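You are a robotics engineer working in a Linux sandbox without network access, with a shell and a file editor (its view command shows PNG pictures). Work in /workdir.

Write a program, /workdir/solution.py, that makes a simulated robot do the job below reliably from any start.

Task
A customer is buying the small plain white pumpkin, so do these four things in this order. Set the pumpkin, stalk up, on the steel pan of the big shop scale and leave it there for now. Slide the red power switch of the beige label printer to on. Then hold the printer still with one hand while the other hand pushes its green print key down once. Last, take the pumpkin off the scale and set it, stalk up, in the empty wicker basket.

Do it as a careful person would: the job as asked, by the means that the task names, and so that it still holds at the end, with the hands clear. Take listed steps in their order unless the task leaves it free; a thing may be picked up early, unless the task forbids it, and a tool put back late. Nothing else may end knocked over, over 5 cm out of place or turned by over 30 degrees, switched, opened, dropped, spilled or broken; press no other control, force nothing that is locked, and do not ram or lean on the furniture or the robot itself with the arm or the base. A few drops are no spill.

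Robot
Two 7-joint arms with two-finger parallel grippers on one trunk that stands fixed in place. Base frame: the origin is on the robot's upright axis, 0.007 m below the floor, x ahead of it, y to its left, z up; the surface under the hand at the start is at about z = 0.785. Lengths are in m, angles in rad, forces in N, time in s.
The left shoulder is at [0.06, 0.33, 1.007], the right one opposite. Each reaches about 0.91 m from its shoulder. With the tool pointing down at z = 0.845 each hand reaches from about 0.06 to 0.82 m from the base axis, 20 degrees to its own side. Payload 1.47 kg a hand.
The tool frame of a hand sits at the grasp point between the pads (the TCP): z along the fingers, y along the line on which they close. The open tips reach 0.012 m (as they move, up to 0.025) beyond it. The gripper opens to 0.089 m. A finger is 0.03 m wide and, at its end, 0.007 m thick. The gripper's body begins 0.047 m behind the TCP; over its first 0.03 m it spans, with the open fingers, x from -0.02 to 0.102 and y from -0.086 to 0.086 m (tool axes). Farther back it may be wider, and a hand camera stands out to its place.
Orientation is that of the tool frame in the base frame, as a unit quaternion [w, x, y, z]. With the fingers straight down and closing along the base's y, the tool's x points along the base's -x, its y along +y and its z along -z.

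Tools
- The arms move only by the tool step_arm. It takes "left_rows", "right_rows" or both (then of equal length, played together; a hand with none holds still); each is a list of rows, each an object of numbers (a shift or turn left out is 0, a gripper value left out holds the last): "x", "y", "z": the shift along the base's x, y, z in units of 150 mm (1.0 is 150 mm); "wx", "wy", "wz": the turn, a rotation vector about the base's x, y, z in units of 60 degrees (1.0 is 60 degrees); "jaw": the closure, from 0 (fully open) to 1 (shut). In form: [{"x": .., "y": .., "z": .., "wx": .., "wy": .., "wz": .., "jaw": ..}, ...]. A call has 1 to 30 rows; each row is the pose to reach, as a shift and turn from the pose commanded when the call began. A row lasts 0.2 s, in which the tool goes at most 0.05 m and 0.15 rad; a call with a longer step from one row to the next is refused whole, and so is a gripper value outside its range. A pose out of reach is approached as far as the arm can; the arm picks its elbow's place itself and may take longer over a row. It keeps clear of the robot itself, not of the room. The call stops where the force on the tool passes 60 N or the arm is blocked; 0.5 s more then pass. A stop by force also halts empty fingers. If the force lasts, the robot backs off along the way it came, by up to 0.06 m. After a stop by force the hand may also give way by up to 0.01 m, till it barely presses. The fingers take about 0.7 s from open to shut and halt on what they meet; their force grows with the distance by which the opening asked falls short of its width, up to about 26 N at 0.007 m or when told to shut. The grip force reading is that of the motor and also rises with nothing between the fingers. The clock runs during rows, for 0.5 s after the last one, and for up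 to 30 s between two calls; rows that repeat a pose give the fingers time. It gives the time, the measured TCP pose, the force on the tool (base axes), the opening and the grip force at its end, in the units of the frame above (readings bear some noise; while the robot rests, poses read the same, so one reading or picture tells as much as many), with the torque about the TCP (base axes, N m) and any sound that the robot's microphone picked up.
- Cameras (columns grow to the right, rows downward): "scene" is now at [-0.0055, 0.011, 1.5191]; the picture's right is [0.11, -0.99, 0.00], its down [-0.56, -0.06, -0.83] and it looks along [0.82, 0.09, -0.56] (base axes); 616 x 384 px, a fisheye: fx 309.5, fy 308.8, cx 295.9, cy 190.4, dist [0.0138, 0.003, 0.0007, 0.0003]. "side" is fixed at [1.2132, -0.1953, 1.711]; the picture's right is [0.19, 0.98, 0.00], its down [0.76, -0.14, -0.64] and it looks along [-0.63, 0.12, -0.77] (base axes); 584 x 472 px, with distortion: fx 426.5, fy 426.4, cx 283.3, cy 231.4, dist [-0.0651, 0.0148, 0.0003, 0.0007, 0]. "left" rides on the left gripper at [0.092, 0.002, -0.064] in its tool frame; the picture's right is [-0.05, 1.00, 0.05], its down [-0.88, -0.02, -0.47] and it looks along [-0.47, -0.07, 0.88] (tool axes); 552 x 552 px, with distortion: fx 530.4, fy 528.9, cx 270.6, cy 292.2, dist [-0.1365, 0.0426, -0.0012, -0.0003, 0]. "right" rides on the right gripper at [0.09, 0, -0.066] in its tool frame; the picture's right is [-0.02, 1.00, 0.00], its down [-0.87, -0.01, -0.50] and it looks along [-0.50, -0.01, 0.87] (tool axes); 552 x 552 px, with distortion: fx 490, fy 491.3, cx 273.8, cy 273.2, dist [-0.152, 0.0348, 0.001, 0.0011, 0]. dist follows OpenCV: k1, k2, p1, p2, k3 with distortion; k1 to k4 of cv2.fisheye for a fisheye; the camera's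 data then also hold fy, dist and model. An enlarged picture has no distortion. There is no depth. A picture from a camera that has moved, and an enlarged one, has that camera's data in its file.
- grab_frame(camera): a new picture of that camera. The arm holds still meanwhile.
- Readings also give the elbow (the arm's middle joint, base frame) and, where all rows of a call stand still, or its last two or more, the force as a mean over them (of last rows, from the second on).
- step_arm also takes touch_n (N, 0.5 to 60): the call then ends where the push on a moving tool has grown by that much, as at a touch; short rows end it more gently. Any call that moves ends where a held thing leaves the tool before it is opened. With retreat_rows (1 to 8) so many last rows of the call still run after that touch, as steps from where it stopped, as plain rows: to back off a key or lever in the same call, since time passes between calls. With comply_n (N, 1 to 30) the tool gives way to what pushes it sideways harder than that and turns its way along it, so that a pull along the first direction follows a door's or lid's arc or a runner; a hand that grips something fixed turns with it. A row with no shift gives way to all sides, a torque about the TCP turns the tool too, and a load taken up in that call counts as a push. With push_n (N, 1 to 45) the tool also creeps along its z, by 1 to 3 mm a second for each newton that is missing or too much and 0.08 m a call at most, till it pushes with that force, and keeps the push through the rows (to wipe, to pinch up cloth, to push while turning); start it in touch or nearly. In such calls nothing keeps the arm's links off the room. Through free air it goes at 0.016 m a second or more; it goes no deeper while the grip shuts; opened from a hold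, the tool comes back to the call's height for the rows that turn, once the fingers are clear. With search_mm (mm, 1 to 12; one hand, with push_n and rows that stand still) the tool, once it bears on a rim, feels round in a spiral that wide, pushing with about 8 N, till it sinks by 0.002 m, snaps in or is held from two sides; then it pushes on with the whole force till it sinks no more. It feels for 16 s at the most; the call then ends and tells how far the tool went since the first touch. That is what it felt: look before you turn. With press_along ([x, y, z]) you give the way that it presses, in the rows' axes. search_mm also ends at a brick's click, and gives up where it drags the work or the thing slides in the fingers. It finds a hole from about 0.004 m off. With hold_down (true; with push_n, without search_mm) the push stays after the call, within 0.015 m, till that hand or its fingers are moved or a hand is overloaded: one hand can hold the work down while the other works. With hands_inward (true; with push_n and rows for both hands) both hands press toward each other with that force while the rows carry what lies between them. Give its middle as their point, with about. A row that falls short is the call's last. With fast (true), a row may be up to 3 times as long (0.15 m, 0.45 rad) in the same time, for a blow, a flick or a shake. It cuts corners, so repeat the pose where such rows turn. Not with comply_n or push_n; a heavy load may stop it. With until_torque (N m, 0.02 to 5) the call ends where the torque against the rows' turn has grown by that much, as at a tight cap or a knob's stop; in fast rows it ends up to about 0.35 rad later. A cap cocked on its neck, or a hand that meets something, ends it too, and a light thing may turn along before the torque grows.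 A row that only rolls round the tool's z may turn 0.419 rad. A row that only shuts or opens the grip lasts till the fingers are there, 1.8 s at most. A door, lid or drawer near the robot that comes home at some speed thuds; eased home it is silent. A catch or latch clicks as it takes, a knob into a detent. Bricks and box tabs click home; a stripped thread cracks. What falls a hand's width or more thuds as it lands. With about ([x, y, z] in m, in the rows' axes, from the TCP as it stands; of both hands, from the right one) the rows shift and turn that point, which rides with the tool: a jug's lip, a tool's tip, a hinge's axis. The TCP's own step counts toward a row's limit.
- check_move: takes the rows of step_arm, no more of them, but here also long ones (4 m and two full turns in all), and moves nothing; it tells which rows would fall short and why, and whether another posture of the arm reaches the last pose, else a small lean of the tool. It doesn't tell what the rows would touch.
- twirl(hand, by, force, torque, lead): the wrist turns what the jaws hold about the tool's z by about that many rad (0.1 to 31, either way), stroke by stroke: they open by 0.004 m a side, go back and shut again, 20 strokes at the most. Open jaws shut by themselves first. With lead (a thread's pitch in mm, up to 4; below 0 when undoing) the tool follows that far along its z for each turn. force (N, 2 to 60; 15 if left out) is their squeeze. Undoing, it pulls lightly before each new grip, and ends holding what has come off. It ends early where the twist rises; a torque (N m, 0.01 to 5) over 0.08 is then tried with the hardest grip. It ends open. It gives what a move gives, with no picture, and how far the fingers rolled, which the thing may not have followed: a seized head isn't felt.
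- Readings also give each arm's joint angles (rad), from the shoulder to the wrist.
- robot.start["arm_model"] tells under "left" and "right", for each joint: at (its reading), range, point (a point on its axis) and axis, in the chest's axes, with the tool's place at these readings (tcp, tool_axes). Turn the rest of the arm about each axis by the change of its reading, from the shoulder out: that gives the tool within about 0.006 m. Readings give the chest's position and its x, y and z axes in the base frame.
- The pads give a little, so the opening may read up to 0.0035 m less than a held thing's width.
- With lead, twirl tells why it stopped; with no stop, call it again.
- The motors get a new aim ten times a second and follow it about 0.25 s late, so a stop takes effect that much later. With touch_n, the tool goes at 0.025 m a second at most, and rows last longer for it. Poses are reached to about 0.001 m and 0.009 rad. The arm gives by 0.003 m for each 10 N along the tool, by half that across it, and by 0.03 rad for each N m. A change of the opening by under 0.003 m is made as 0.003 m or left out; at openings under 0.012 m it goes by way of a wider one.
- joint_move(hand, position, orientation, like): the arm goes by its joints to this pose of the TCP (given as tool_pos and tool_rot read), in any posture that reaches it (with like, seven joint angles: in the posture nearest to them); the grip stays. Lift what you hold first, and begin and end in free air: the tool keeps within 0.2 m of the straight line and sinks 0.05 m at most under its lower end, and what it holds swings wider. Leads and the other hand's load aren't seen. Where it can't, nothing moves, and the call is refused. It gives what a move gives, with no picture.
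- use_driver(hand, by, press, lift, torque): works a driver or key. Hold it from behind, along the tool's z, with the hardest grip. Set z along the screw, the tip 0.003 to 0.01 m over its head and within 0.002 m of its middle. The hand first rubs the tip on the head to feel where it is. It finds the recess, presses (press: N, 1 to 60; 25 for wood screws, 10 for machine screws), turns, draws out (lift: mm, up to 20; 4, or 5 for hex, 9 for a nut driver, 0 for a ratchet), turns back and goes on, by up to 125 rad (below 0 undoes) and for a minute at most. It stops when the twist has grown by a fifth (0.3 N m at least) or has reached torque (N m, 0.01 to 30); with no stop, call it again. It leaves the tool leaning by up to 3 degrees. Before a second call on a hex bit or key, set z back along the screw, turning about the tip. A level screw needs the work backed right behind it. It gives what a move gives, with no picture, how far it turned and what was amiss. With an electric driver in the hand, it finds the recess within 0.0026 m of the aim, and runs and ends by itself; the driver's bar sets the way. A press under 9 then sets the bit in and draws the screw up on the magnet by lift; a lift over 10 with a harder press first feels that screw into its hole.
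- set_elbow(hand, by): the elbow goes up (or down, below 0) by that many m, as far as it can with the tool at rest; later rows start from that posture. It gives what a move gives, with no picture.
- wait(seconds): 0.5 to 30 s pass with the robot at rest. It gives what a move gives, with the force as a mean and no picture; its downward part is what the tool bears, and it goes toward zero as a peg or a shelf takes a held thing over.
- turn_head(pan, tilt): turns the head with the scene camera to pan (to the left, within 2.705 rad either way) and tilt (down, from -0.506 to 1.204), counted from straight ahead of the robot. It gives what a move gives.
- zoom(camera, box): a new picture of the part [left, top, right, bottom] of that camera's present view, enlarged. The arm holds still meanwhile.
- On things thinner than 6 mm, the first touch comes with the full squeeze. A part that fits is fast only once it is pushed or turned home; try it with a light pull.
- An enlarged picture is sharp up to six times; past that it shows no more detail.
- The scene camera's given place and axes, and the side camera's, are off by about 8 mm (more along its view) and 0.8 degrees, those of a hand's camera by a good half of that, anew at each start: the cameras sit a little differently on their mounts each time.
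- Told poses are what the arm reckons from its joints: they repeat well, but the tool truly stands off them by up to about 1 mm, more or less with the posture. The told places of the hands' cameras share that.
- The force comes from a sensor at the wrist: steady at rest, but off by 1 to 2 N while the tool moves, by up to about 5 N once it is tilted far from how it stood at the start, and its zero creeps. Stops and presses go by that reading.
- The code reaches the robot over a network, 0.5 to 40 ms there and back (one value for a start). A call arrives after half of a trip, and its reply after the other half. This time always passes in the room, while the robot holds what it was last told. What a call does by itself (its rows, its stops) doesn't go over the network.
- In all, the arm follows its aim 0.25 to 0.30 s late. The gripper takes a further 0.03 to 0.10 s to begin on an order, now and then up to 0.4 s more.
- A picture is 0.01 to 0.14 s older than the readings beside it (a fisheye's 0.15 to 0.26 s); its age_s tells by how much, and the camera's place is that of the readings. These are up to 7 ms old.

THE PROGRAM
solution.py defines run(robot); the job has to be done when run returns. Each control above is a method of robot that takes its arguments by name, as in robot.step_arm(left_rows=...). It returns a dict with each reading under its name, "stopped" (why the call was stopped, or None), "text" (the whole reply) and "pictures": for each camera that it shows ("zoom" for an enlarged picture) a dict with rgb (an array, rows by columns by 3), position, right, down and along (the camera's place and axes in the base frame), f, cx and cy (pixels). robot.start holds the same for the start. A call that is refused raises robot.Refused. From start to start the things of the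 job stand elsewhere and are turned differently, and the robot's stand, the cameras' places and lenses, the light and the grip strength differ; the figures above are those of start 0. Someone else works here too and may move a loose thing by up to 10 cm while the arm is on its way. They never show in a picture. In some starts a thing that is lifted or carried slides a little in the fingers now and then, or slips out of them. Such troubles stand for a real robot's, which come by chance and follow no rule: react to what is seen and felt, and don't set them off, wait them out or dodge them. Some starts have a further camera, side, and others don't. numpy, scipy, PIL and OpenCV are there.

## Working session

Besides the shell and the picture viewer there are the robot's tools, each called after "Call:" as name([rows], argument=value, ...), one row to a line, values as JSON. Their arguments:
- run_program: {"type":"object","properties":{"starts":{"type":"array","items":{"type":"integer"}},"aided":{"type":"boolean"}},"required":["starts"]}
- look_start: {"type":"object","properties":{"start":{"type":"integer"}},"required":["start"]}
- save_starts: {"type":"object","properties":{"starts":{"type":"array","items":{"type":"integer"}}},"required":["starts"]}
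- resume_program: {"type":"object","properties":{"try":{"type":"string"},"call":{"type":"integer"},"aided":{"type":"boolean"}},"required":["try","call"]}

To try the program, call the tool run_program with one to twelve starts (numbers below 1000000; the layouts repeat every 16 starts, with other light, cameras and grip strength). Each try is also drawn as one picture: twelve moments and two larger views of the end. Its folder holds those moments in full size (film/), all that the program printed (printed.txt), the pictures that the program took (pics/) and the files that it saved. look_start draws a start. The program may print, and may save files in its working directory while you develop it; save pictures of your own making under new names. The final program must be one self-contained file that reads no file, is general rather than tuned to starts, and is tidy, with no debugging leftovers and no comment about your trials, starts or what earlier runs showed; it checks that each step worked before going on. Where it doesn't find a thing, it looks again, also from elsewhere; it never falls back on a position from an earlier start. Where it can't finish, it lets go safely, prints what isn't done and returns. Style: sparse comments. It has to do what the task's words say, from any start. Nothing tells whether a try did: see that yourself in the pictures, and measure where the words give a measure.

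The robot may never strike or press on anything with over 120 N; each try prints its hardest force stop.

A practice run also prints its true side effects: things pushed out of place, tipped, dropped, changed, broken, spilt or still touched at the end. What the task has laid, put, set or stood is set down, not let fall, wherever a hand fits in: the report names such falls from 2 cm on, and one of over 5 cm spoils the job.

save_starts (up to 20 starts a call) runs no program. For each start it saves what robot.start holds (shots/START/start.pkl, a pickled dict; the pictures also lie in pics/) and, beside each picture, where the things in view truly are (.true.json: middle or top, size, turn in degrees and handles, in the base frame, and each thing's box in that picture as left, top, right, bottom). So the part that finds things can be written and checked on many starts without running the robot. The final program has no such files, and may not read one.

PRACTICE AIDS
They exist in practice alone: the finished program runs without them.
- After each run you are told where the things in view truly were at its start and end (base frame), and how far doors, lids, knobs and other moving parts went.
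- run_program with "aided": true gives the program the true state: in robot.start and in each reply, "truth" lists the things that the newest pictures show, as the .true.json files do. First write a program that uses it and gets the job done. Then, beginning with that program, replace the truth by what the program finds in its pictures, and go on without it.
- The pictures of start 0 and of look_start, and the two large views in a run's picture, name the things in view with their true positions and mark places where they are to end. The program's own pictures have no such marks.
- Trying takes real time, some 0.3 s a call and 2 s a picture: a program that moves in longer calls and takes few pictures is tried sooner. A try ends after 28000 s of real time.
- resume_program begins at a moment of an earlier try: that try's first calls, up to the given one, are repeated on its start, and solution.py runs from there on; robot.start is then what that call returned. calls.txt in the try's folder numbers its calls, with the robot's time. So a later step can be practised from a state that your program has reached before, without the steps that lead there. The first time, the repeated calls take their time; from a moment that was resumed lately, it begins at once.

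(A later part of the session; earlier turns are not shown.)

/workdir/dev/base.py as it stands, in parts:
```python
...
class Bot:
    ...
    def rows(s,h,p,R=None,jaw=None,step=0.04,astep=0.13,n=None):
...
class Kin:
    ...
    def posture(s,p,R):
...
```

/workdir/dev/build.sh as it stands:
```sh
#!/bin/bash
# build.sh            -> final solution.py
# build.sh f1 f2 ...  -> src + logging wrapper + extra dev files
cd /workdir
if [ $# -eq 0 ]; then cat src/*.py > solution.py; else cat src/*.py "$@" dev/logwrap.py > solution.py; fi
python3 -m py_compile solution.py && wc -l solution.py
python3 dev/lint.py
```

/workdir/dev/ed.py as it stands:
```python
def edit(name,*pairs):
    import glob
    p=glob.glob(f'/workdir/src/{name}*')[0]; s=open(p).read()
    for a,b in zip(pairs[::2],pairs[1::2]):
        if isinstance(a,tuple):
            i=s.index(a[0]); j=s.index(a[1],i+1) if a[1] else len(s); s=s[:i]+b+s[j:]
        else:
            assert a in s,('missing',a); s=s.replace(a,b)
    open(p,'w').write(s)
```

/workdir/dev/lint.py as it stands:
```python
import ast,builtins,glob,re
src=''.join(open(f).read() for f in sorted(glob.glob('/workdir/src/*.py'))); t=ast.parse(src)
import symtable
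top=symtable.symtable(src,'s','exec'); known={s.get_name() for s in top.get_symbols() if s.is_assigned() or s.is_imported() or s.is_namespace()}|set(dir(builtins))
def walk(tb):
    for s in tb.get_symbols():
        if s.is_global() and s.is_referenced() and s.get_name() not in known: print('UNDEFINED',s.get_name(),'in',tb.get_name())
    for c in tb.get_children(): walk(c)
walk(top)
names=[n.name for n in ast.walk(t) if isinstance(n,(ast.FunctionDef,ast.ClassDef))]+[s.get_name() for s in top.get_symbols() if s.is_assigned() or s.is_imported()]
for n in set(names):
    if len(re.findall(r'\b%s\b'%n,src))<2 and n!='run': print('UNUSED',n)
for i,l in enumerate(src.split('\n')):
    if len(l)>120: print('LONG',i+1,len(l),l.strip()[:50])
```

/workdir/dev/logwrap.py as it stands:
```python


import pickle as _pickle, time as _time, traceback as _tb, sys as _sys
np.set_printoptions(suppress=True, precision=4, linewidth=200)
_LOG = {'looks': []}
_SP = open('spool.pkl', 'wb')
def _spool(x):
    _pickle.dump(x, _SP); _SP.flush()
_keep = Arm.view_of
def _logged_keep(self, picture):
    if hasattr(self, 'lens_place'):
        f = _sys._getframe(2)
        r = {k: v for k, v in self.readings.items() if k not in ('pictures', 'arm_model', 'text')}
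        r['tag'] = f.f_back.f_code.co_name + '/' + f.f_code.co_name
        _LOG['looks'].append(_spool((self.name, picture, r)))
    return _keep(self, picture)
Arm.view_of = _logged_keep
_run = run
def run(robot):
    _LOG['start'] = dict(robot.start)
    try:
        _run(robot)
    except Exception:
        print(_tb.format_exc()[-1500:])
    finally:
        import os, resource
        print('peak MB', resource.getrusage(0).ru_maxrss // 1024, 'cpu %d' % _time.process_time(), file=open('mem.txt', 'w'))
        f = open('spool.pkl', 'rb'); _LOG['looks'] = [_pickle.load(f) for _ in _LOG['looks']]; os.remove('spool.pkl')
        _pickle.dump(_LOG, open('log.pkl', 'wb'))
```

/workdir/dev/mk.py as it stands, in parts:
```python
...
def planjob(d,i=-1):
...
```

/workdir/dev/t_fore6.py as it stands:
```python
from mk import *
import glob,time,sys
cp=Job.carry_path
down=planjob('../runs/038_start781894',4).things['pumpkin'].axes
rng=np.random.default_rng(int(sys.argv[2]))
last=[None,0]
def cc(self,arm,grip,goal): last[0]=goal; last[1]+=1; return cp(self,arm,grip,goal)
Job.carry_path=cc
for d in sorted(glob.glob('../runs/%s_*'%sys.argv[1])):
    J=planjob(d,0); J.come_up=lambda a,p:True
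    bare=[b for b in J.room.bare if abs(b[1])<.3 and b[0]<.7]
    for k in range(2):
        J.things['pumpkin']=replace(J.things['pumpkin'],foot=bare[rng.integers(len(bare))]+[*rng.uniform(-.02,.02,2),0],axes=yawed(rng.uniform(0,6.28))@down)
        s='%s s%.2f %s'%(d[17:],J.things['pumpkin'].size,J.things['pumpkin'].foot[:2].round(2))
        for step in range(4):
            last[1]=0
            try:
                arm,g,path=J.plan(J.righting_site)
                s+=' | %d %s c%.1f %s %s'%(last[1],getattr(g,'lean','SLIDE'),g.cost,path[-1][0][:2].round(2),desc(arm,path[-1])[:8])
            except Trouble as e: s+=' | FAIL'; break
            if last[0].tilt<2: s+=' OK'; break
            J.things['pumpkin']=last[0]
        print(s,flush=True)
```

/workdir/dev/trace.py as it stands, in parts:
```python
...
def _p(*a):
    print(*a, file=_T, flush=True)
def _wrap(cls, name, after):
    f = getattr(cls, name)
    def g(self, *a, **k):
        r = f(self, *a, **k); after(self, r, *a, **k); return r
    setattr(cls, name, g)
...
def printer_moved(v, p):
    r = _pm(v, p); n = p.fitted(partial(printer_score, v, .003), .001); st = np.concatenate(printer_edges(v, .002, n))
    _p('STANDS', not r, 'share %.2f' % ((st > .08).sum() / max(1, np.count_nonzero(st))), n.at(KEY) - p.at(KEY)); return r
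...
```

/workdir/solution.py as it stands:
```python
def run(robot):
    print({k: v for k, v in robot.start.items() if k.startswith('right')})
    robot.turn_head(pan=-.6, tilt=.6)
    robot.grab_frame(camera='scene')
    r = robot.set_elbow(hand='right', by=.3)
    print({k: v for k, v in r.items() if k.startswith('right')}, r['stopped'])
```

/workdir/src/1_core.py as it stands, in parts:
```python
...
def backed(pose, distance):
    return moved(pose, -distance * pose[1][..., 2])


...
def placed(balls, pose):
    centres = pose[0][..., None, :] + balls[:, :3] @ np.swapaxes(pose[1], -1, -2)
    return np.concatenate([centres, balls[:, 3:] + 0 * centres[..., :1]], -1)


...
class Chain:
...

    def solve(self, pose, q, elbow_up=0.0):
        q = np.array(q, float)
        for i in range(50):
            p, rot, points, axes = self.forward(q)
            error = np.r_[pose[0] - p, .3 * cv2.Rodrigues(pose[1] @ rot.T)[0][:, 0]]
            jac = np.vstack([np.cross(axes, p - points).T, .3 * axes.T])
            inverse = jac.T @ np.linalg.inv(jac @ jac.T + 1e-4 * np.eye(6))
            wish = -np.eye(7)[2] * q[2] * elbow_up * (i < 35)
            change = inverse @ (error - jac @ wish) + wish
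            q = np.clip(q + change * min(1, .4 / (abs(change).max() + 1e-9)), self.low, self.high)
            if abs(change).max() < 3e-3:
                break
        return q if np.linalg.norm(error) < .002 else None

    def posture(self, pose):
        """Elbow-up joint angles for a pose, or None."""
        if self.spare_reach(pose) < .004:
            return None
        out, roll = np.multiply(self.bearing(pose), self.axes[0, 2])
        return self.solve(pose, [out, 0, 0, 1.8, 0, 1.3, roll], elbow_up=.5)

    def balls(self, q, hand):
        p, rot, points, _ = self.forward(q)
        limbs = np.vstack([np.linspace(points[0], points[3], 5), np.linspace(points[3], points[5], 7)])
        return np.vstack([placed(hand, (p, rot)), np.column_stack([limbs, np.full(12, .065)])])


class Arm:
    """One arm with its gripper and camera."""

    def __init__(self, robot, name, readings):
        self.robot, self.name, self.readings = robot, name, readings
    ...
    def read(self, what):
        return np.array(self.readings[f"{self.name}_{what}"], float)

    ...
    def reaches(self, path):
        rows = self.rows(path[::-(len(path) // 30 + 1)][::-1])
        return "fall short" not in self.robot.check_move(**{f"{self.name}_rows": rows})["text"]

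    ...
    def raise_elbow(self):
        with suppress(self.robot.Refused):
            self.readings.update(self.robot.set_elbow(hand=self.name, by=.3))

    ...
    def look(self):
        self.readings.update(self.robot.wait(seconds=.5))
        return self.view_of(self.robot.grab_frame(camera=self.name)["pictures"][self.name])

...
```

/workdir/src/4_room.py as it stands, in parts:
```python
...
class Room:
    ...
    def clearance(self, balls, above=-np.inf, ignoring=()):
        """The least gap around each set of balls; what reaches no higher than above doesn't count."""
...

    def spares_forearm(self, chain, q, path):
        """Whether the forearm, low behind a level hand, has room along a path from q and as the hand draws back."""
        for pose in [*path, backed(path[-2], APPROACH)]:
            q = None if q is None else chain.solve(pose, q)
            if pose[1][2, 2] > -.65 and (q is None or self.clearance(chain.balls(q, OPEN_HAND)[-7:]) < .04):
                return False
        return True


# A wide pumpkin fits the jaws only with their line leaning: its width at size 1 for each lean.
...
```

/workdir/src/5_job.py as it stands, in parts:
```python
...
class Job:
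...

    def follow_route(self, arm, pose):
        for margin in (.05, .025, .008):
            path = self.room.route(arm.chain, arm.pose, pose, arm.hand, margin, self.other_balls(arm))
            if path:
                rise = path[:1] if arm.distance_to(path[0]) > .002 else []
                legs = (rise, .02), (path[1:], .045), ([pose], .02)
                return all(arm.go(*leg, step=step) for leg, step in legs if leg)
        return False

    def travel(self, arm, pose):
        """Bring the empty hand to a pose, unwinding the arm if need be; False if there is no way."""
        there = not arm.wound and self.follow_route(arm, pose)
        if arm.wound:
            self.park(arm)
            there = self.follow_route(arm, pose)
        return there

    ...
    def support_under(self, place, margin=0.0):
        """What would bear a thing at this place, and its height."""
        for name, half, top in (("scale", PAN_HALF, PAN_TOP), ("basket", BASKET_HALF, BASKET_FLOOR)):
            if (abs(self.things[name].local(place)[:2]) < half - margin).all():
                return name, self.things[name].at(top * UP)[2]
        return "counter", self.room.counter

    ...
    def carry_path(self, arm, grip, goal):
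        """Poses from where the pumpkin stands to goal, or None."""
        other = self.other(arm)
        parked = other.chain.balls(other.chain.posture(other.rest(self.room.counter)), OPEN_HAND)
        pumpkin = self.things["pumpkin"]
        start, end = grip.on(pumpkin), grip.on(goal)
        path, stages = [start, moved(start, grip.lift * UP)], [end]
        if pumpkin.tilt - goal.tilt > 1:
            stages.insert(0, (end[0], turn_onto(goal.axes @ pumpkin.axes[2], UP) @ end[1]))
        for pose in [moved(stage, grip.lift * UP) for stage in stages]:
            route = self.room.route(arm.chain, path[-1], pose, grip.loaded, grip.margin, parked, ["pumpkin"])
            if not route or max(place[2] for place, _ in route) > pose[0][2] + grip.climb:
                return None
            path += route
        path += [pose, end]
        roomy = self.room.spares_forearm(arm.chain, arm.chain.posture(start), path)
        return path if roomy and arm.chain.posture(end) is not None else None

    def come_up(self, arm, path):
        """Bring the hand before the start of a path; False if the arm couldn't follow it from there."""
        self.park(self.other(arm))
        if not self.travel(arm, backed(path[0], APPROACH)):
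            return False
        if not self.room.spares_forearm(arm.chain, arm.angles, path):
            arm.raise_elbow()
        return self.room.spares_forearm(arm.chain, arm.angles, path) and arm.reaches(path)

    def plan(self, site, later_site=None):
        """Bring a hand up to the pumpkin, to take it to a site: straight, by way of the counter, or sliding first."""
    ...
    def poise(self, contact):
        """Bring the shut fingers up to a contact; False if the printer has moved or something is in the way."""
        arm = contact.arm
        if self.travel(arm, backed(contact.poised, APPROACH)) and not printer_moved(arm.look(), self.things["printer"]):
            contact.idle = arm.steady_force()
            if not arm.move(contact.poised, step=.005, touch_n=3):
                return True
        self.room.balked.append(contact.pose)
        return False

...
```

```bash
cd /workdir && dev/build.sh dev/trace.py; ls runs/044_start14/pics; cp runs/044_start14/pics/*scene.png dev/m.png; cd dev; cat > t_fore7.py <<'E'
from mk import *
for d in ('042_start26238','042_start234062'):
    J=planjob('../runs/'+d,0); ch=J.arms[0].chain
    h=(J.room.free==0).sum(2)*J.room.voxel; c=((np.array([.514,-.513])-J.room.corner[:2])/J.room.voxel).astype(int)
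    print((h[c[0]-7:c[0]+8:2,c[1]-7:c[1]+8:2]*100).astype(int))
    for q in ([-0.939, 1.159, 1.414, 1.592, -1.005, 0.606, -1.035],[-0.134, 0.494, 0.204, 1.607, 0.853, 0.534, -2.159]):
        b=ch.balls(np.array(q),OPEN_HAND)[-7:]
        print([round(float(J.room.clearance(x[None])),3) for x in b])
print(ch.balls(np.array([-0.939, 1.159, 1.414, 1.592, -1.005, 0.606, -1.035]),OPEN_HAND)[-7:])
E
python3 t_fore7.py
```

```text
1661 solution.py
160_scene.json
160_scene.png
[[ 0  0  0  0  0  0  0  0]
 [ 0  0  0  0  0  0  0  0]
 [ 0 27 27 27 27 27  0  0]
 [23 27 27 30 30 30 27  0]
 [23 27 27 30 30 30 27  0]
 [23 27 27 30 30 30 27  0]
 [22 24 27 27 27 27 27  0]
 [20 20 24 26 26 11 12  0]]
[0.101, 0.091, 0.061, 0.018, 0.002, 0.013, 0.041]
[0.256, 0.219, 0.178, 0.146, 0.125, 0.115, 0.114]
[[ 0  0  0  0  0  0  0  0]
 [ 0  0  0  3  3  1  0  0]
 [23 26 27 30 30 30  2  0]
 [24 27 27 30 30 30 27  2]
 [24 27 27 30 30 30 27 17]
 [24 27 27 30 30 30 27 17]
 [22 24 27 27 27 27 27 17]
 [21 21 24 25 25 11 12  0]]
[0.117, 0.097, 0.044, 0.001, -0.005, 0.016, 0.044]
[0.249, 0.204, 0.164, 0.134, 0.118, 0.114, 0.118]
[[ 0.2624 -0.5186  1.1167  0.065 ]
 [ 0.3166 -0.4967  1.1132  0.065 ]
 [ 0.3707 -0.4748  1.1097  0.065 ]
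 [ 0.4249 -0.4529  1.1061  0.065 ]
 [ 0.4791 -0.431   1.1026  0.065 ]
 [ 0.5332 -0.4091  1.0991  0.065 ]
 [ 0.5874 -0.3872  1.0956  0.065 ]]
```

View /workdir/dev/m.png

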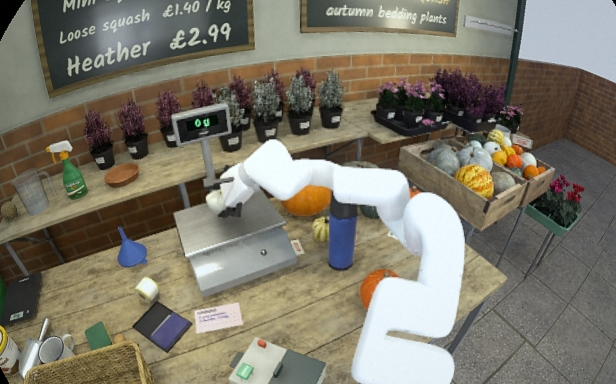

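```bash
cd /workdir/dev && python3 - <<'E'
from ed import edit
edit('1','''    def solve(self, pose, q, elbow_up=0.0):
''','''    def solve(self, pose, q, elbow_up=0.0):
        """The joint angles that q turns into on the way to a pose, and whether they reach it."""
''','''        return q if np.linalg.norm(error) < .002 else None
''','''        return q, np.linalg.norm(error) < .002
''','''        return self.solve(pose, [out, 0, 0, 1.8, 0, 1.3, roll], elbow_up=.5)
''','''        q, reached = self.solve(pose, [out, 0, 0, 1.8, 0, 1.3, roll], elbow_up=.5)
        return q if reached else None
''','''        return np.vstack([placed(hand, (p, rot)), np.column_stack([limbs, np.full(12, .065)])])
''','''        return np.vstack([placed(hand, (p, rot)), np.column_stack([limbs, np.full(12, .065)])])

    def forearm_along(self, q, path):
        """The balls that the forearm passes through while the hand follows a path from q."""
        _, *postures = itertools.accumulate(path, lambda last, pose: self.solve(pose, last)[0], initial=q)
        return np.vstack([self.balls(posture, PALM)[-7:] for posture in postures])
''')
edit('4','''
    def spares_forearm(self, chain, q, path):
        """Whether the forearm, low behind a level hand, has room along a path from q and as the hand draws back."""
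        for pose in [*path, backed(path[-2], APPROACH)]:
            q = None if q is None else chain.solve(pose, q)
            if pose[1][2, 2] > -.65 and (q is None or self.clearance(chain.balls(q, OPEN_HAND)[-7:]) < .04):
                return False
        return True
''','')
edit('5','''    def follow_route(self, arm, pose):
''','''    def clear_forearm(self, arm, path, margin=0.0):
        """Raise the elbow if the forearm would come near something along a path; False if that doesn't help."""
        def gap():
            return self.room.clearance(arm.chain.forearm_along(arm.angles, path))

        if gap() > .05:
            return True
        arm.raise_elbow()
        return gap() > margin

    def follow_route(self, arm, pose):
''','''                return all(arm.go(*leg, step=step) for leg, step in legs if leg)
''','''                return all(self.clear_forearm(arm, leg) and arm.go(*leg, step=step) for leg, step in legs if leg)
''','''        roomy = self.room.spares_forearm(arm.chain, arm.chain.posture(start), path)
        return path if roomy and arm.chain.posture(end) is not None else None
''','''        q = arm.chain.posture(start)
        if q is None or arm.chain.posture(end) is None:
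            return None
        return path if self.room.clearance(arm.chain.forearm_along(q, [*path, backed(pose, APPROACH)])) > .04 else None
''','''        if not self.travel(arm, backed(path[0], APPROACH)):
            return False
        if not self.room.spares_forearm(arm.chain, arm.angles, path):
            arm.raise_elbow()
        return self.room.spares_forearm(arm.chain, arm.angles, path) and arm.reaches(path)
''','''        return (self.travel(arm, backed(path[0], APPROACH))
                and self.clear_forearm(arm, [*path, backed(path[-2], APPROACH)], .03) and arm.reaches(path))
''','''        if self.travel(arm, backed(contact.poised, APPROACH)) and not printer_moved(arm.look(), self.things["printer"]):
''','''        if (self.travel(arm, backed(contact.poised, APPROACH)) and self.clear_forearm(arm, [contact.pose])
                and not printer_moved(arm.look(), self.things["printer"])):
''')
open('trace.py','a').write('''_cf = Job.clear_forearm
def _cf2(self, arm, path, margin=0.0):
    gap = lambda: self.room.clearance(arm.chain.forearm_along(arm.angles, path))
    a = gap(); r = _cf(self, arm, path, margin)
    if a < .07: _p('FOREARM', arm.name, _s._getframe(1).f_code.co_name, len(path), '%.3f -> %.3f' % (a, gap()), r)
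    return r
Job.clear_forearm = _cf2
_wrap(Arm, 'reaches', lambda self, r, path: r or _p('UNREACHED', self.robot.check_move(**{self.name + '_rows': self.rows(path[::-(len(path) // 30 + 1)][::-1])})['text'][:300].replace('\\n', ' ')))
''')
E
cd .. && dev/build.sh dev/trace.py && cd dev && cat > t_fore8.py <<'E'
from mk import *
import glob,sys
cp=Job.carry_path; n=[0]
def cc(self,*a): n[0]+=1; return cp(self,*a)
Job.carry_path=cc
for f in sorted(glob.glob('../runs/%s_*/log.pkl'%sys.argv[1])):
    d=os.path.dirname(f); s=d[17:]
    for i in (0,-1):
        J=planjob(d,i); J.come_up=lambda a,p:True; n[0]=0
        arm,g,path=J.plan(J.pan_site,J.basket_site) if i==0 else J.plan(J.basket_site)
        s+=' | tried %d %s gap %.2f to %s'%(n[0],getattr(g,'lean','SLIDE'),J.room.clearance(arm.chain.forearm_along(arm.chain.posture(path[0]),path)),J.support_under(path[-1][0])[0])
    print(s,flush=True)
E
(python3 t_fore8.py 041 > o1.txt 2>&1 & python3 t_fore8.py 042 > o2.txt 2>&1; wait); cat o1.txt o2.txt
```

```text
1678 solution.py
174099 | tried 3 10 gap 0.14 to scale | tried 1 0 gap 0.08 to basket
241922 | tried 1 0 gap 0.11 to scale | tried 1 0 gap 0.08 to basket
297226 | tried 1 10 gap 0.14 to scale | tried 1 10 gap 0.06 to basket
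348353 | tried 1 10 gap 0.05 to scale | tried 11 26 gap 0.04 to basket
399520 | tried 1 26 gap 0.14 to scale | tried 1 26 gap 0.06 to basket
404358 | tried 1 26 gap 0.14 to scale | tried 3 30 gap 0.04 to basket
579931 | tried 1 -20 gap 0.14 to scale | tried 1 -10 gap 0.05 to basket
606007 | tried 1 26 gap 0.11 to scale | tried 1 26 gap 0.11 to basket
723657 | tried 1 33 gap 0.05 to scale | tried 1 33 gap 0.05 to basket
945812 | tried 1 0 gap 0.13 to scale | tried 1 10 gap 0.06 to basket
958213 | tried 1 -10 gap 0.13 to scale | tried 1 -10 gap 0.04 to basket
107479 | tried 1 26 gap 0.11 to scale | tried 1 26 gap 0.11 to basket
116749 | tried 1 -10 gap 0.09 to scale | tried 1 -10 gap 0.06 to basket
146319 | tried 1 26 gap 0.15 to scale | tried 32 22 gap 0.07 to basket
234062 | tried 1 26 gap 0.13 to scale | tried 1 26 gap 0.04 to basket
256797 | tried 2 -10 gap 0.05 to scale | tried 1 -10 gap 0.06 to basket
26238 | tried 1 26 gap 0.13 to scale | tried 1 26 gap 0.04 to basket
288396 | tried 1 10 gap 0.12 to scale | tried 1 10 gap 0.06 to basket
670492 | tried 1 0 gap 0.13 to scale | tried 2 -10 gap 0.05 to basket
709573 | tried 1 0 gap 0.12 to scale | tried 2 10 gap 0.04 to basket
772249 | tried 1 33 gap 0.13 to scale | tried 1 33 gap 0.10 to basket
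777583 | tried 1 26 gap 0.10 to scale | tried 41 26 gap 0.12 to counter
939960 | tried 1 16 gap 0.14 to scale | tried 1 10 gap 0.04 to basket
```

```bash
cd /workdir/dev && python3 - <<'E'
from ed import edit
edit('1','''        """The balls that the forearm passes through while the hand follows a path from q."""
''','''        """Balls round the forearm and its bow while the hand follows a path from q."""
''','''        return np.vstack([self.balls(posture, PALM)[-7:] for posture in postures])
''','''        bow = np.outer((0, 0, .01, .03, .03, .025, 0), (0, 0, 0, 1))
        return np.vstack([self.balls(posture, PALM)[-7:] + bow for posture in postures])
''')
edit('5','''    def clear_forearm(self, arm, path, margin=0.0):''','''    def clear_forearm(self, arm, path, margin=-.02):''','''        if gap() > .05:
''','''        if gap() > .025:
''','''backed(pose, APPROACH)])) > .04 else None''','''backed(pose, APPROACH)])) > .01 else None''',
'''backed(path[-2], APPROACH)], .03)''','''backed(path[-2], APPROACH)], .003)''')
t=open('trace.py').read().replace("def _cf2(self, arm, path, margin=0.0)","def _cf2(self, arm, path, margin=-.02)").replace("if a < .07:","if a < .03:"); open('trace.py','w').write(t)
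E
cd .. && dev/build.sh dev/trace.py && cd dev; (python3 t_fore8.py 041 > o1.txt 2>&1 & python3 t_fore8.py 042 > o2.txt 2>&1; wait); cat o1.txt o2.txt; sed -i "s|for d in sorted(glob.glob('../runs/%s_\*'%sys.argv\[1\])):|for d in map(os.path.dirname,sorted(glob.glob('../runs/%s_*/log.pkl'%sys.argv[1]))):|; s/for k in range(2):/for k in range(1 if bare else 0):/" t_fore6.py; (python3 t_fore6.py 041 0 > o1.txt 2>&1 &  python3 t_fore6.py 042 1 > o2.txt 2>&1; wait); cat o1.txt o2.txt
```

```text
1679 solution.py
174099 | tried 3 10 gap 0.14 to scale | tried 1 0 gap 0.08 to basket
241922 | tried 1 0 gap 0.11 to scale | tried 1 0 gap 0.08 to basket
297226 | tried 1 10 gap 0.14 to scale | tried 1 10 gap 0.06 to basket
348353 | tried 1 10 gap 0.05 to scale | tried 1 10 gap 0.04 to basket
399520 | tried 1 26 gap 0.14 to scale | tried 1 26 gap 0.06 to basket
404358 | tried 1 26 gap 0.14 to scale | tried 1 26 gap 0.02 to basket
579931 | tried 1 -20 gap 0.14 to scale | tried 1 -10 gap 0.05 to basket
606007 | tried 1 26 gap 0.09 to scale | tried 1 26 gap 0.11 to basket
723657 | tried 1 33 gap 0.05 to scale | tried 1 33 gap 0.05 to basket
945812 | tried 1 0 gap 0.13 to scale | tried 1 10 gap 0.06 to basket
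958213 | tried 1 -10 gap 0.13 to scale | tried 1 -10 gap 0.04 to basket
107479 | tried 1 26 gap 0.09 to scale | tried 1 26 gap 0.11 to basket
116749 | tried 1 -10 gap 0.07 to scale | tried 1 -10 gap 0.06 to basket
146319 | tried 1 26 gap 0.15 to scale | tried 3 26 gap 0.02 to basket
234062 | tried 1 26 gap 0.12 to scale | tried 1 26 gap 0.04 to basket
256797 | tried 2 -10 gap 0.04 to scale | tried 1 -10 gap 0.06 to basket
26238 | tried 1 26 gap 0.11 to scale | tried 1 26 gap 0.04 to basket
288396 | tried 1 10 gap 0.12 to scale | tried 1 10 gap 0.06 to basket
670492 | tried 1 0 gap 0.13 to scale | tried 1 10 gap 0.04 to basket
709573 | tried 1 0 gap 0.12 to scale | tried 1 -10 gap 0.04 to basket
772249 | tried 1 33 gap 0.12 to scale | tried 1 33 gap 0.10 to basket
777583 | tried 1 26 gap 0.07 to scale | tried 10 26 gap 0.02 to basket
939960 | tried 1 16 gap 0.14 to scale | tried 1 10 gap 0.04 to basket
Traceback (most recent call last):
  File "/workdir/dev/t_fore6.py", line 4, in <module>
    down=planjob('../runs/038_start781894',4).things['pumpkin'].axes
         ~~~~~~~^^^^^^^^^^^^^^^^^^^^^^^^^^^^^
  File "/workdir/dev/mk.py", line 25, in planjob
    L=pickle.load(open(d+'/log.pkl','rb')); D,rd,jam=L['plans'][i]
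                  ~~~~^^^^^^^^^^^^^^^^^^^
FileNotFoundError: [Errno 2] No such file or directory: '../runs/038_start781894/log.pkl'
Traceback (most recent call last):
  File "/workdir/dev/t_fore6.py", line 4, in <module>
    down=planjob('../runs/038_start781894',4).things['pumpkin'].axes
         ~~~~~~~^^^^^^^^^^^^^^^^^^^^^^^^^^^^^
  File "/workdir/dev/mk.py", line 25, in planjob
    L=pickle.load(open(d+'/log.pkl','rb')); D,rd,jam=L['plans'][i]
                  ~~~~^^^^^^^^^^^^^^^^^^^
FileNotFoundError: [Errno 2] No such file or directory: '../runs/038_start781894/log.pkl'
```

```bash
cd /workdir/dev && sed -i "s|^down=.*|down=turn(np.radians([6.5,-5.1,1.9]))@turn([0,np.pi,0])|" t_fore6.py; (python3 t_fore6.py 041 0 > o1.txt 2>&1 &  python3 t_fore6.py 042 1 > o2.txt 2>&1; wait); cat o1.txt o2.txt;  python3 -c "
import random; random.seed(45); 
print([random.randrange(62500)*16+l for l in (14,14,15,15,7,1,6,9,5,13,4,0)])"
```

```text
174099 s0.95 [ 0.52 -0.19] | 1 0 c1.1 [ 0.48 -0.29] r tilt78 OK
241922 s0.97 [ 0.5  -0.01] | 4 -10 c0.0 [ 0.48 -0.02] l tilt11 | 12 -10 c2.0 [ 0.29 -0.41] r tilt68 OK
297226 s0.93 [0.35 0.03] | 1 -10 c0.2 [0.34 0.02] r tilt18 | 2 0 c2.0 [0.4  0.04] l tilt68 OK
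348353 s0.94 [ 0.54 -0.24] | 4 22 c1.6 [ 0.53 -0.19] l tilt82 OK
399520 s1.03 [ 0.54 -0.23] | 1 33 c13.3 [ 0.57 -0.6 ] r tilt87 OK
404358 s1.03 [ 0.34 -0.18] | 3 26 c5.9 [ 0.53 -0.17] r tilt63 OK
579931 s0.98 [ 0.42 -0.21] | 1 -10 c1.0 [ 0.48 -0.1 ] r tilt78 OK
606007 s1.03 [0.39 0.07] | 1 26 c3.5 [0.48 0.09] r tilt80 OK
723657 s1.06 [0.54 0.03] | 3 26 c11.6 [0.49 0.07] l tilt39 | 1 26 c10.9 [0.55 0.07] l tilt80 OK
945812 s0.92 [ 0.53 -0.09] | 2 -10 c0.2 [ 0.48 -0.12] l tilt18 | 1 0 c1.1 [ 0.55 -0.1 ] l tilt78 OK
958213 s0.93 [ 0.48 -0.17] | 2 -20 c1.4 [ 0.39 -0.25] r tilt77 OK
107479 s1.02 [ 0.55 -0.28] | 10 16 c4.8 [0.44 0.07] r tilt76 OK
116749 s0.94 [0.48 0.02] | 1 -30 c2.0 [ 0.51 -0.08] r tilt76 OK
146319 s1.04 [ 0.49 -0.23] | 6 26 c3.9 [ 0.48 -0.31] r tilt30 | 3 26 c5.4 [ 0.53 -0.31] r tilt73 OK
234062 s1.04 [ 0.49 -0.17] | 4 26 c5.3 [ 0.48 -0.16] r tilt31 | 2 26 c6.5 [ 0.45 -0.03] r tilt73 OK
256797 s0.94 [ 0.43 -0.23] | 2 0 c1.1 [ 0.48 -0.38] r tilt78 OK
26238 s1.04 [0.38 0.01] | 1 SLIDE c0.0 [ 0.48 -0.07] l tilt 0 | 2 26 c5.0 [ 0.45 -0.03] r tilt73 OK
288396 s0.94 [ 0.34 -0.2 ] | 1 -10 c0.0 [ 0.33 -0.22] l tilt11 | 1 0 c1.1 [ 0.41 -0.22] l tilt78 OK
670492 s0.94 [ 0.4  -0.21] | 1 0 c1.1 [ 0.5 -0.2] l tilt78 OK
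709573 s0.94 [ 0.55 -0.02] | 1 0 c1.1 [0.53 0.04] r tilt78 OK
772249 s1.06 [ 0.3  -0.25] | 3 30 c13.9 [0.45 0.05] r tilt78 OK
777583 s1.04 [ 0.51 -0.21] | 3 SLIDE c0.0 [ 0.48 -0.22] r tilt 0 | 3 26 c6.7 [ 0.47 -0.22] r tilt63 OK
939960 s0.95 [0.51 0.03] | 1 -10 c1.0 [ 0.55 -0.1 ] l tilt78 OK
[285086, 437982, 511743, 270191, 85863, 317905, 355190, 22649, 75845, 507789, 11572, 120416]
```

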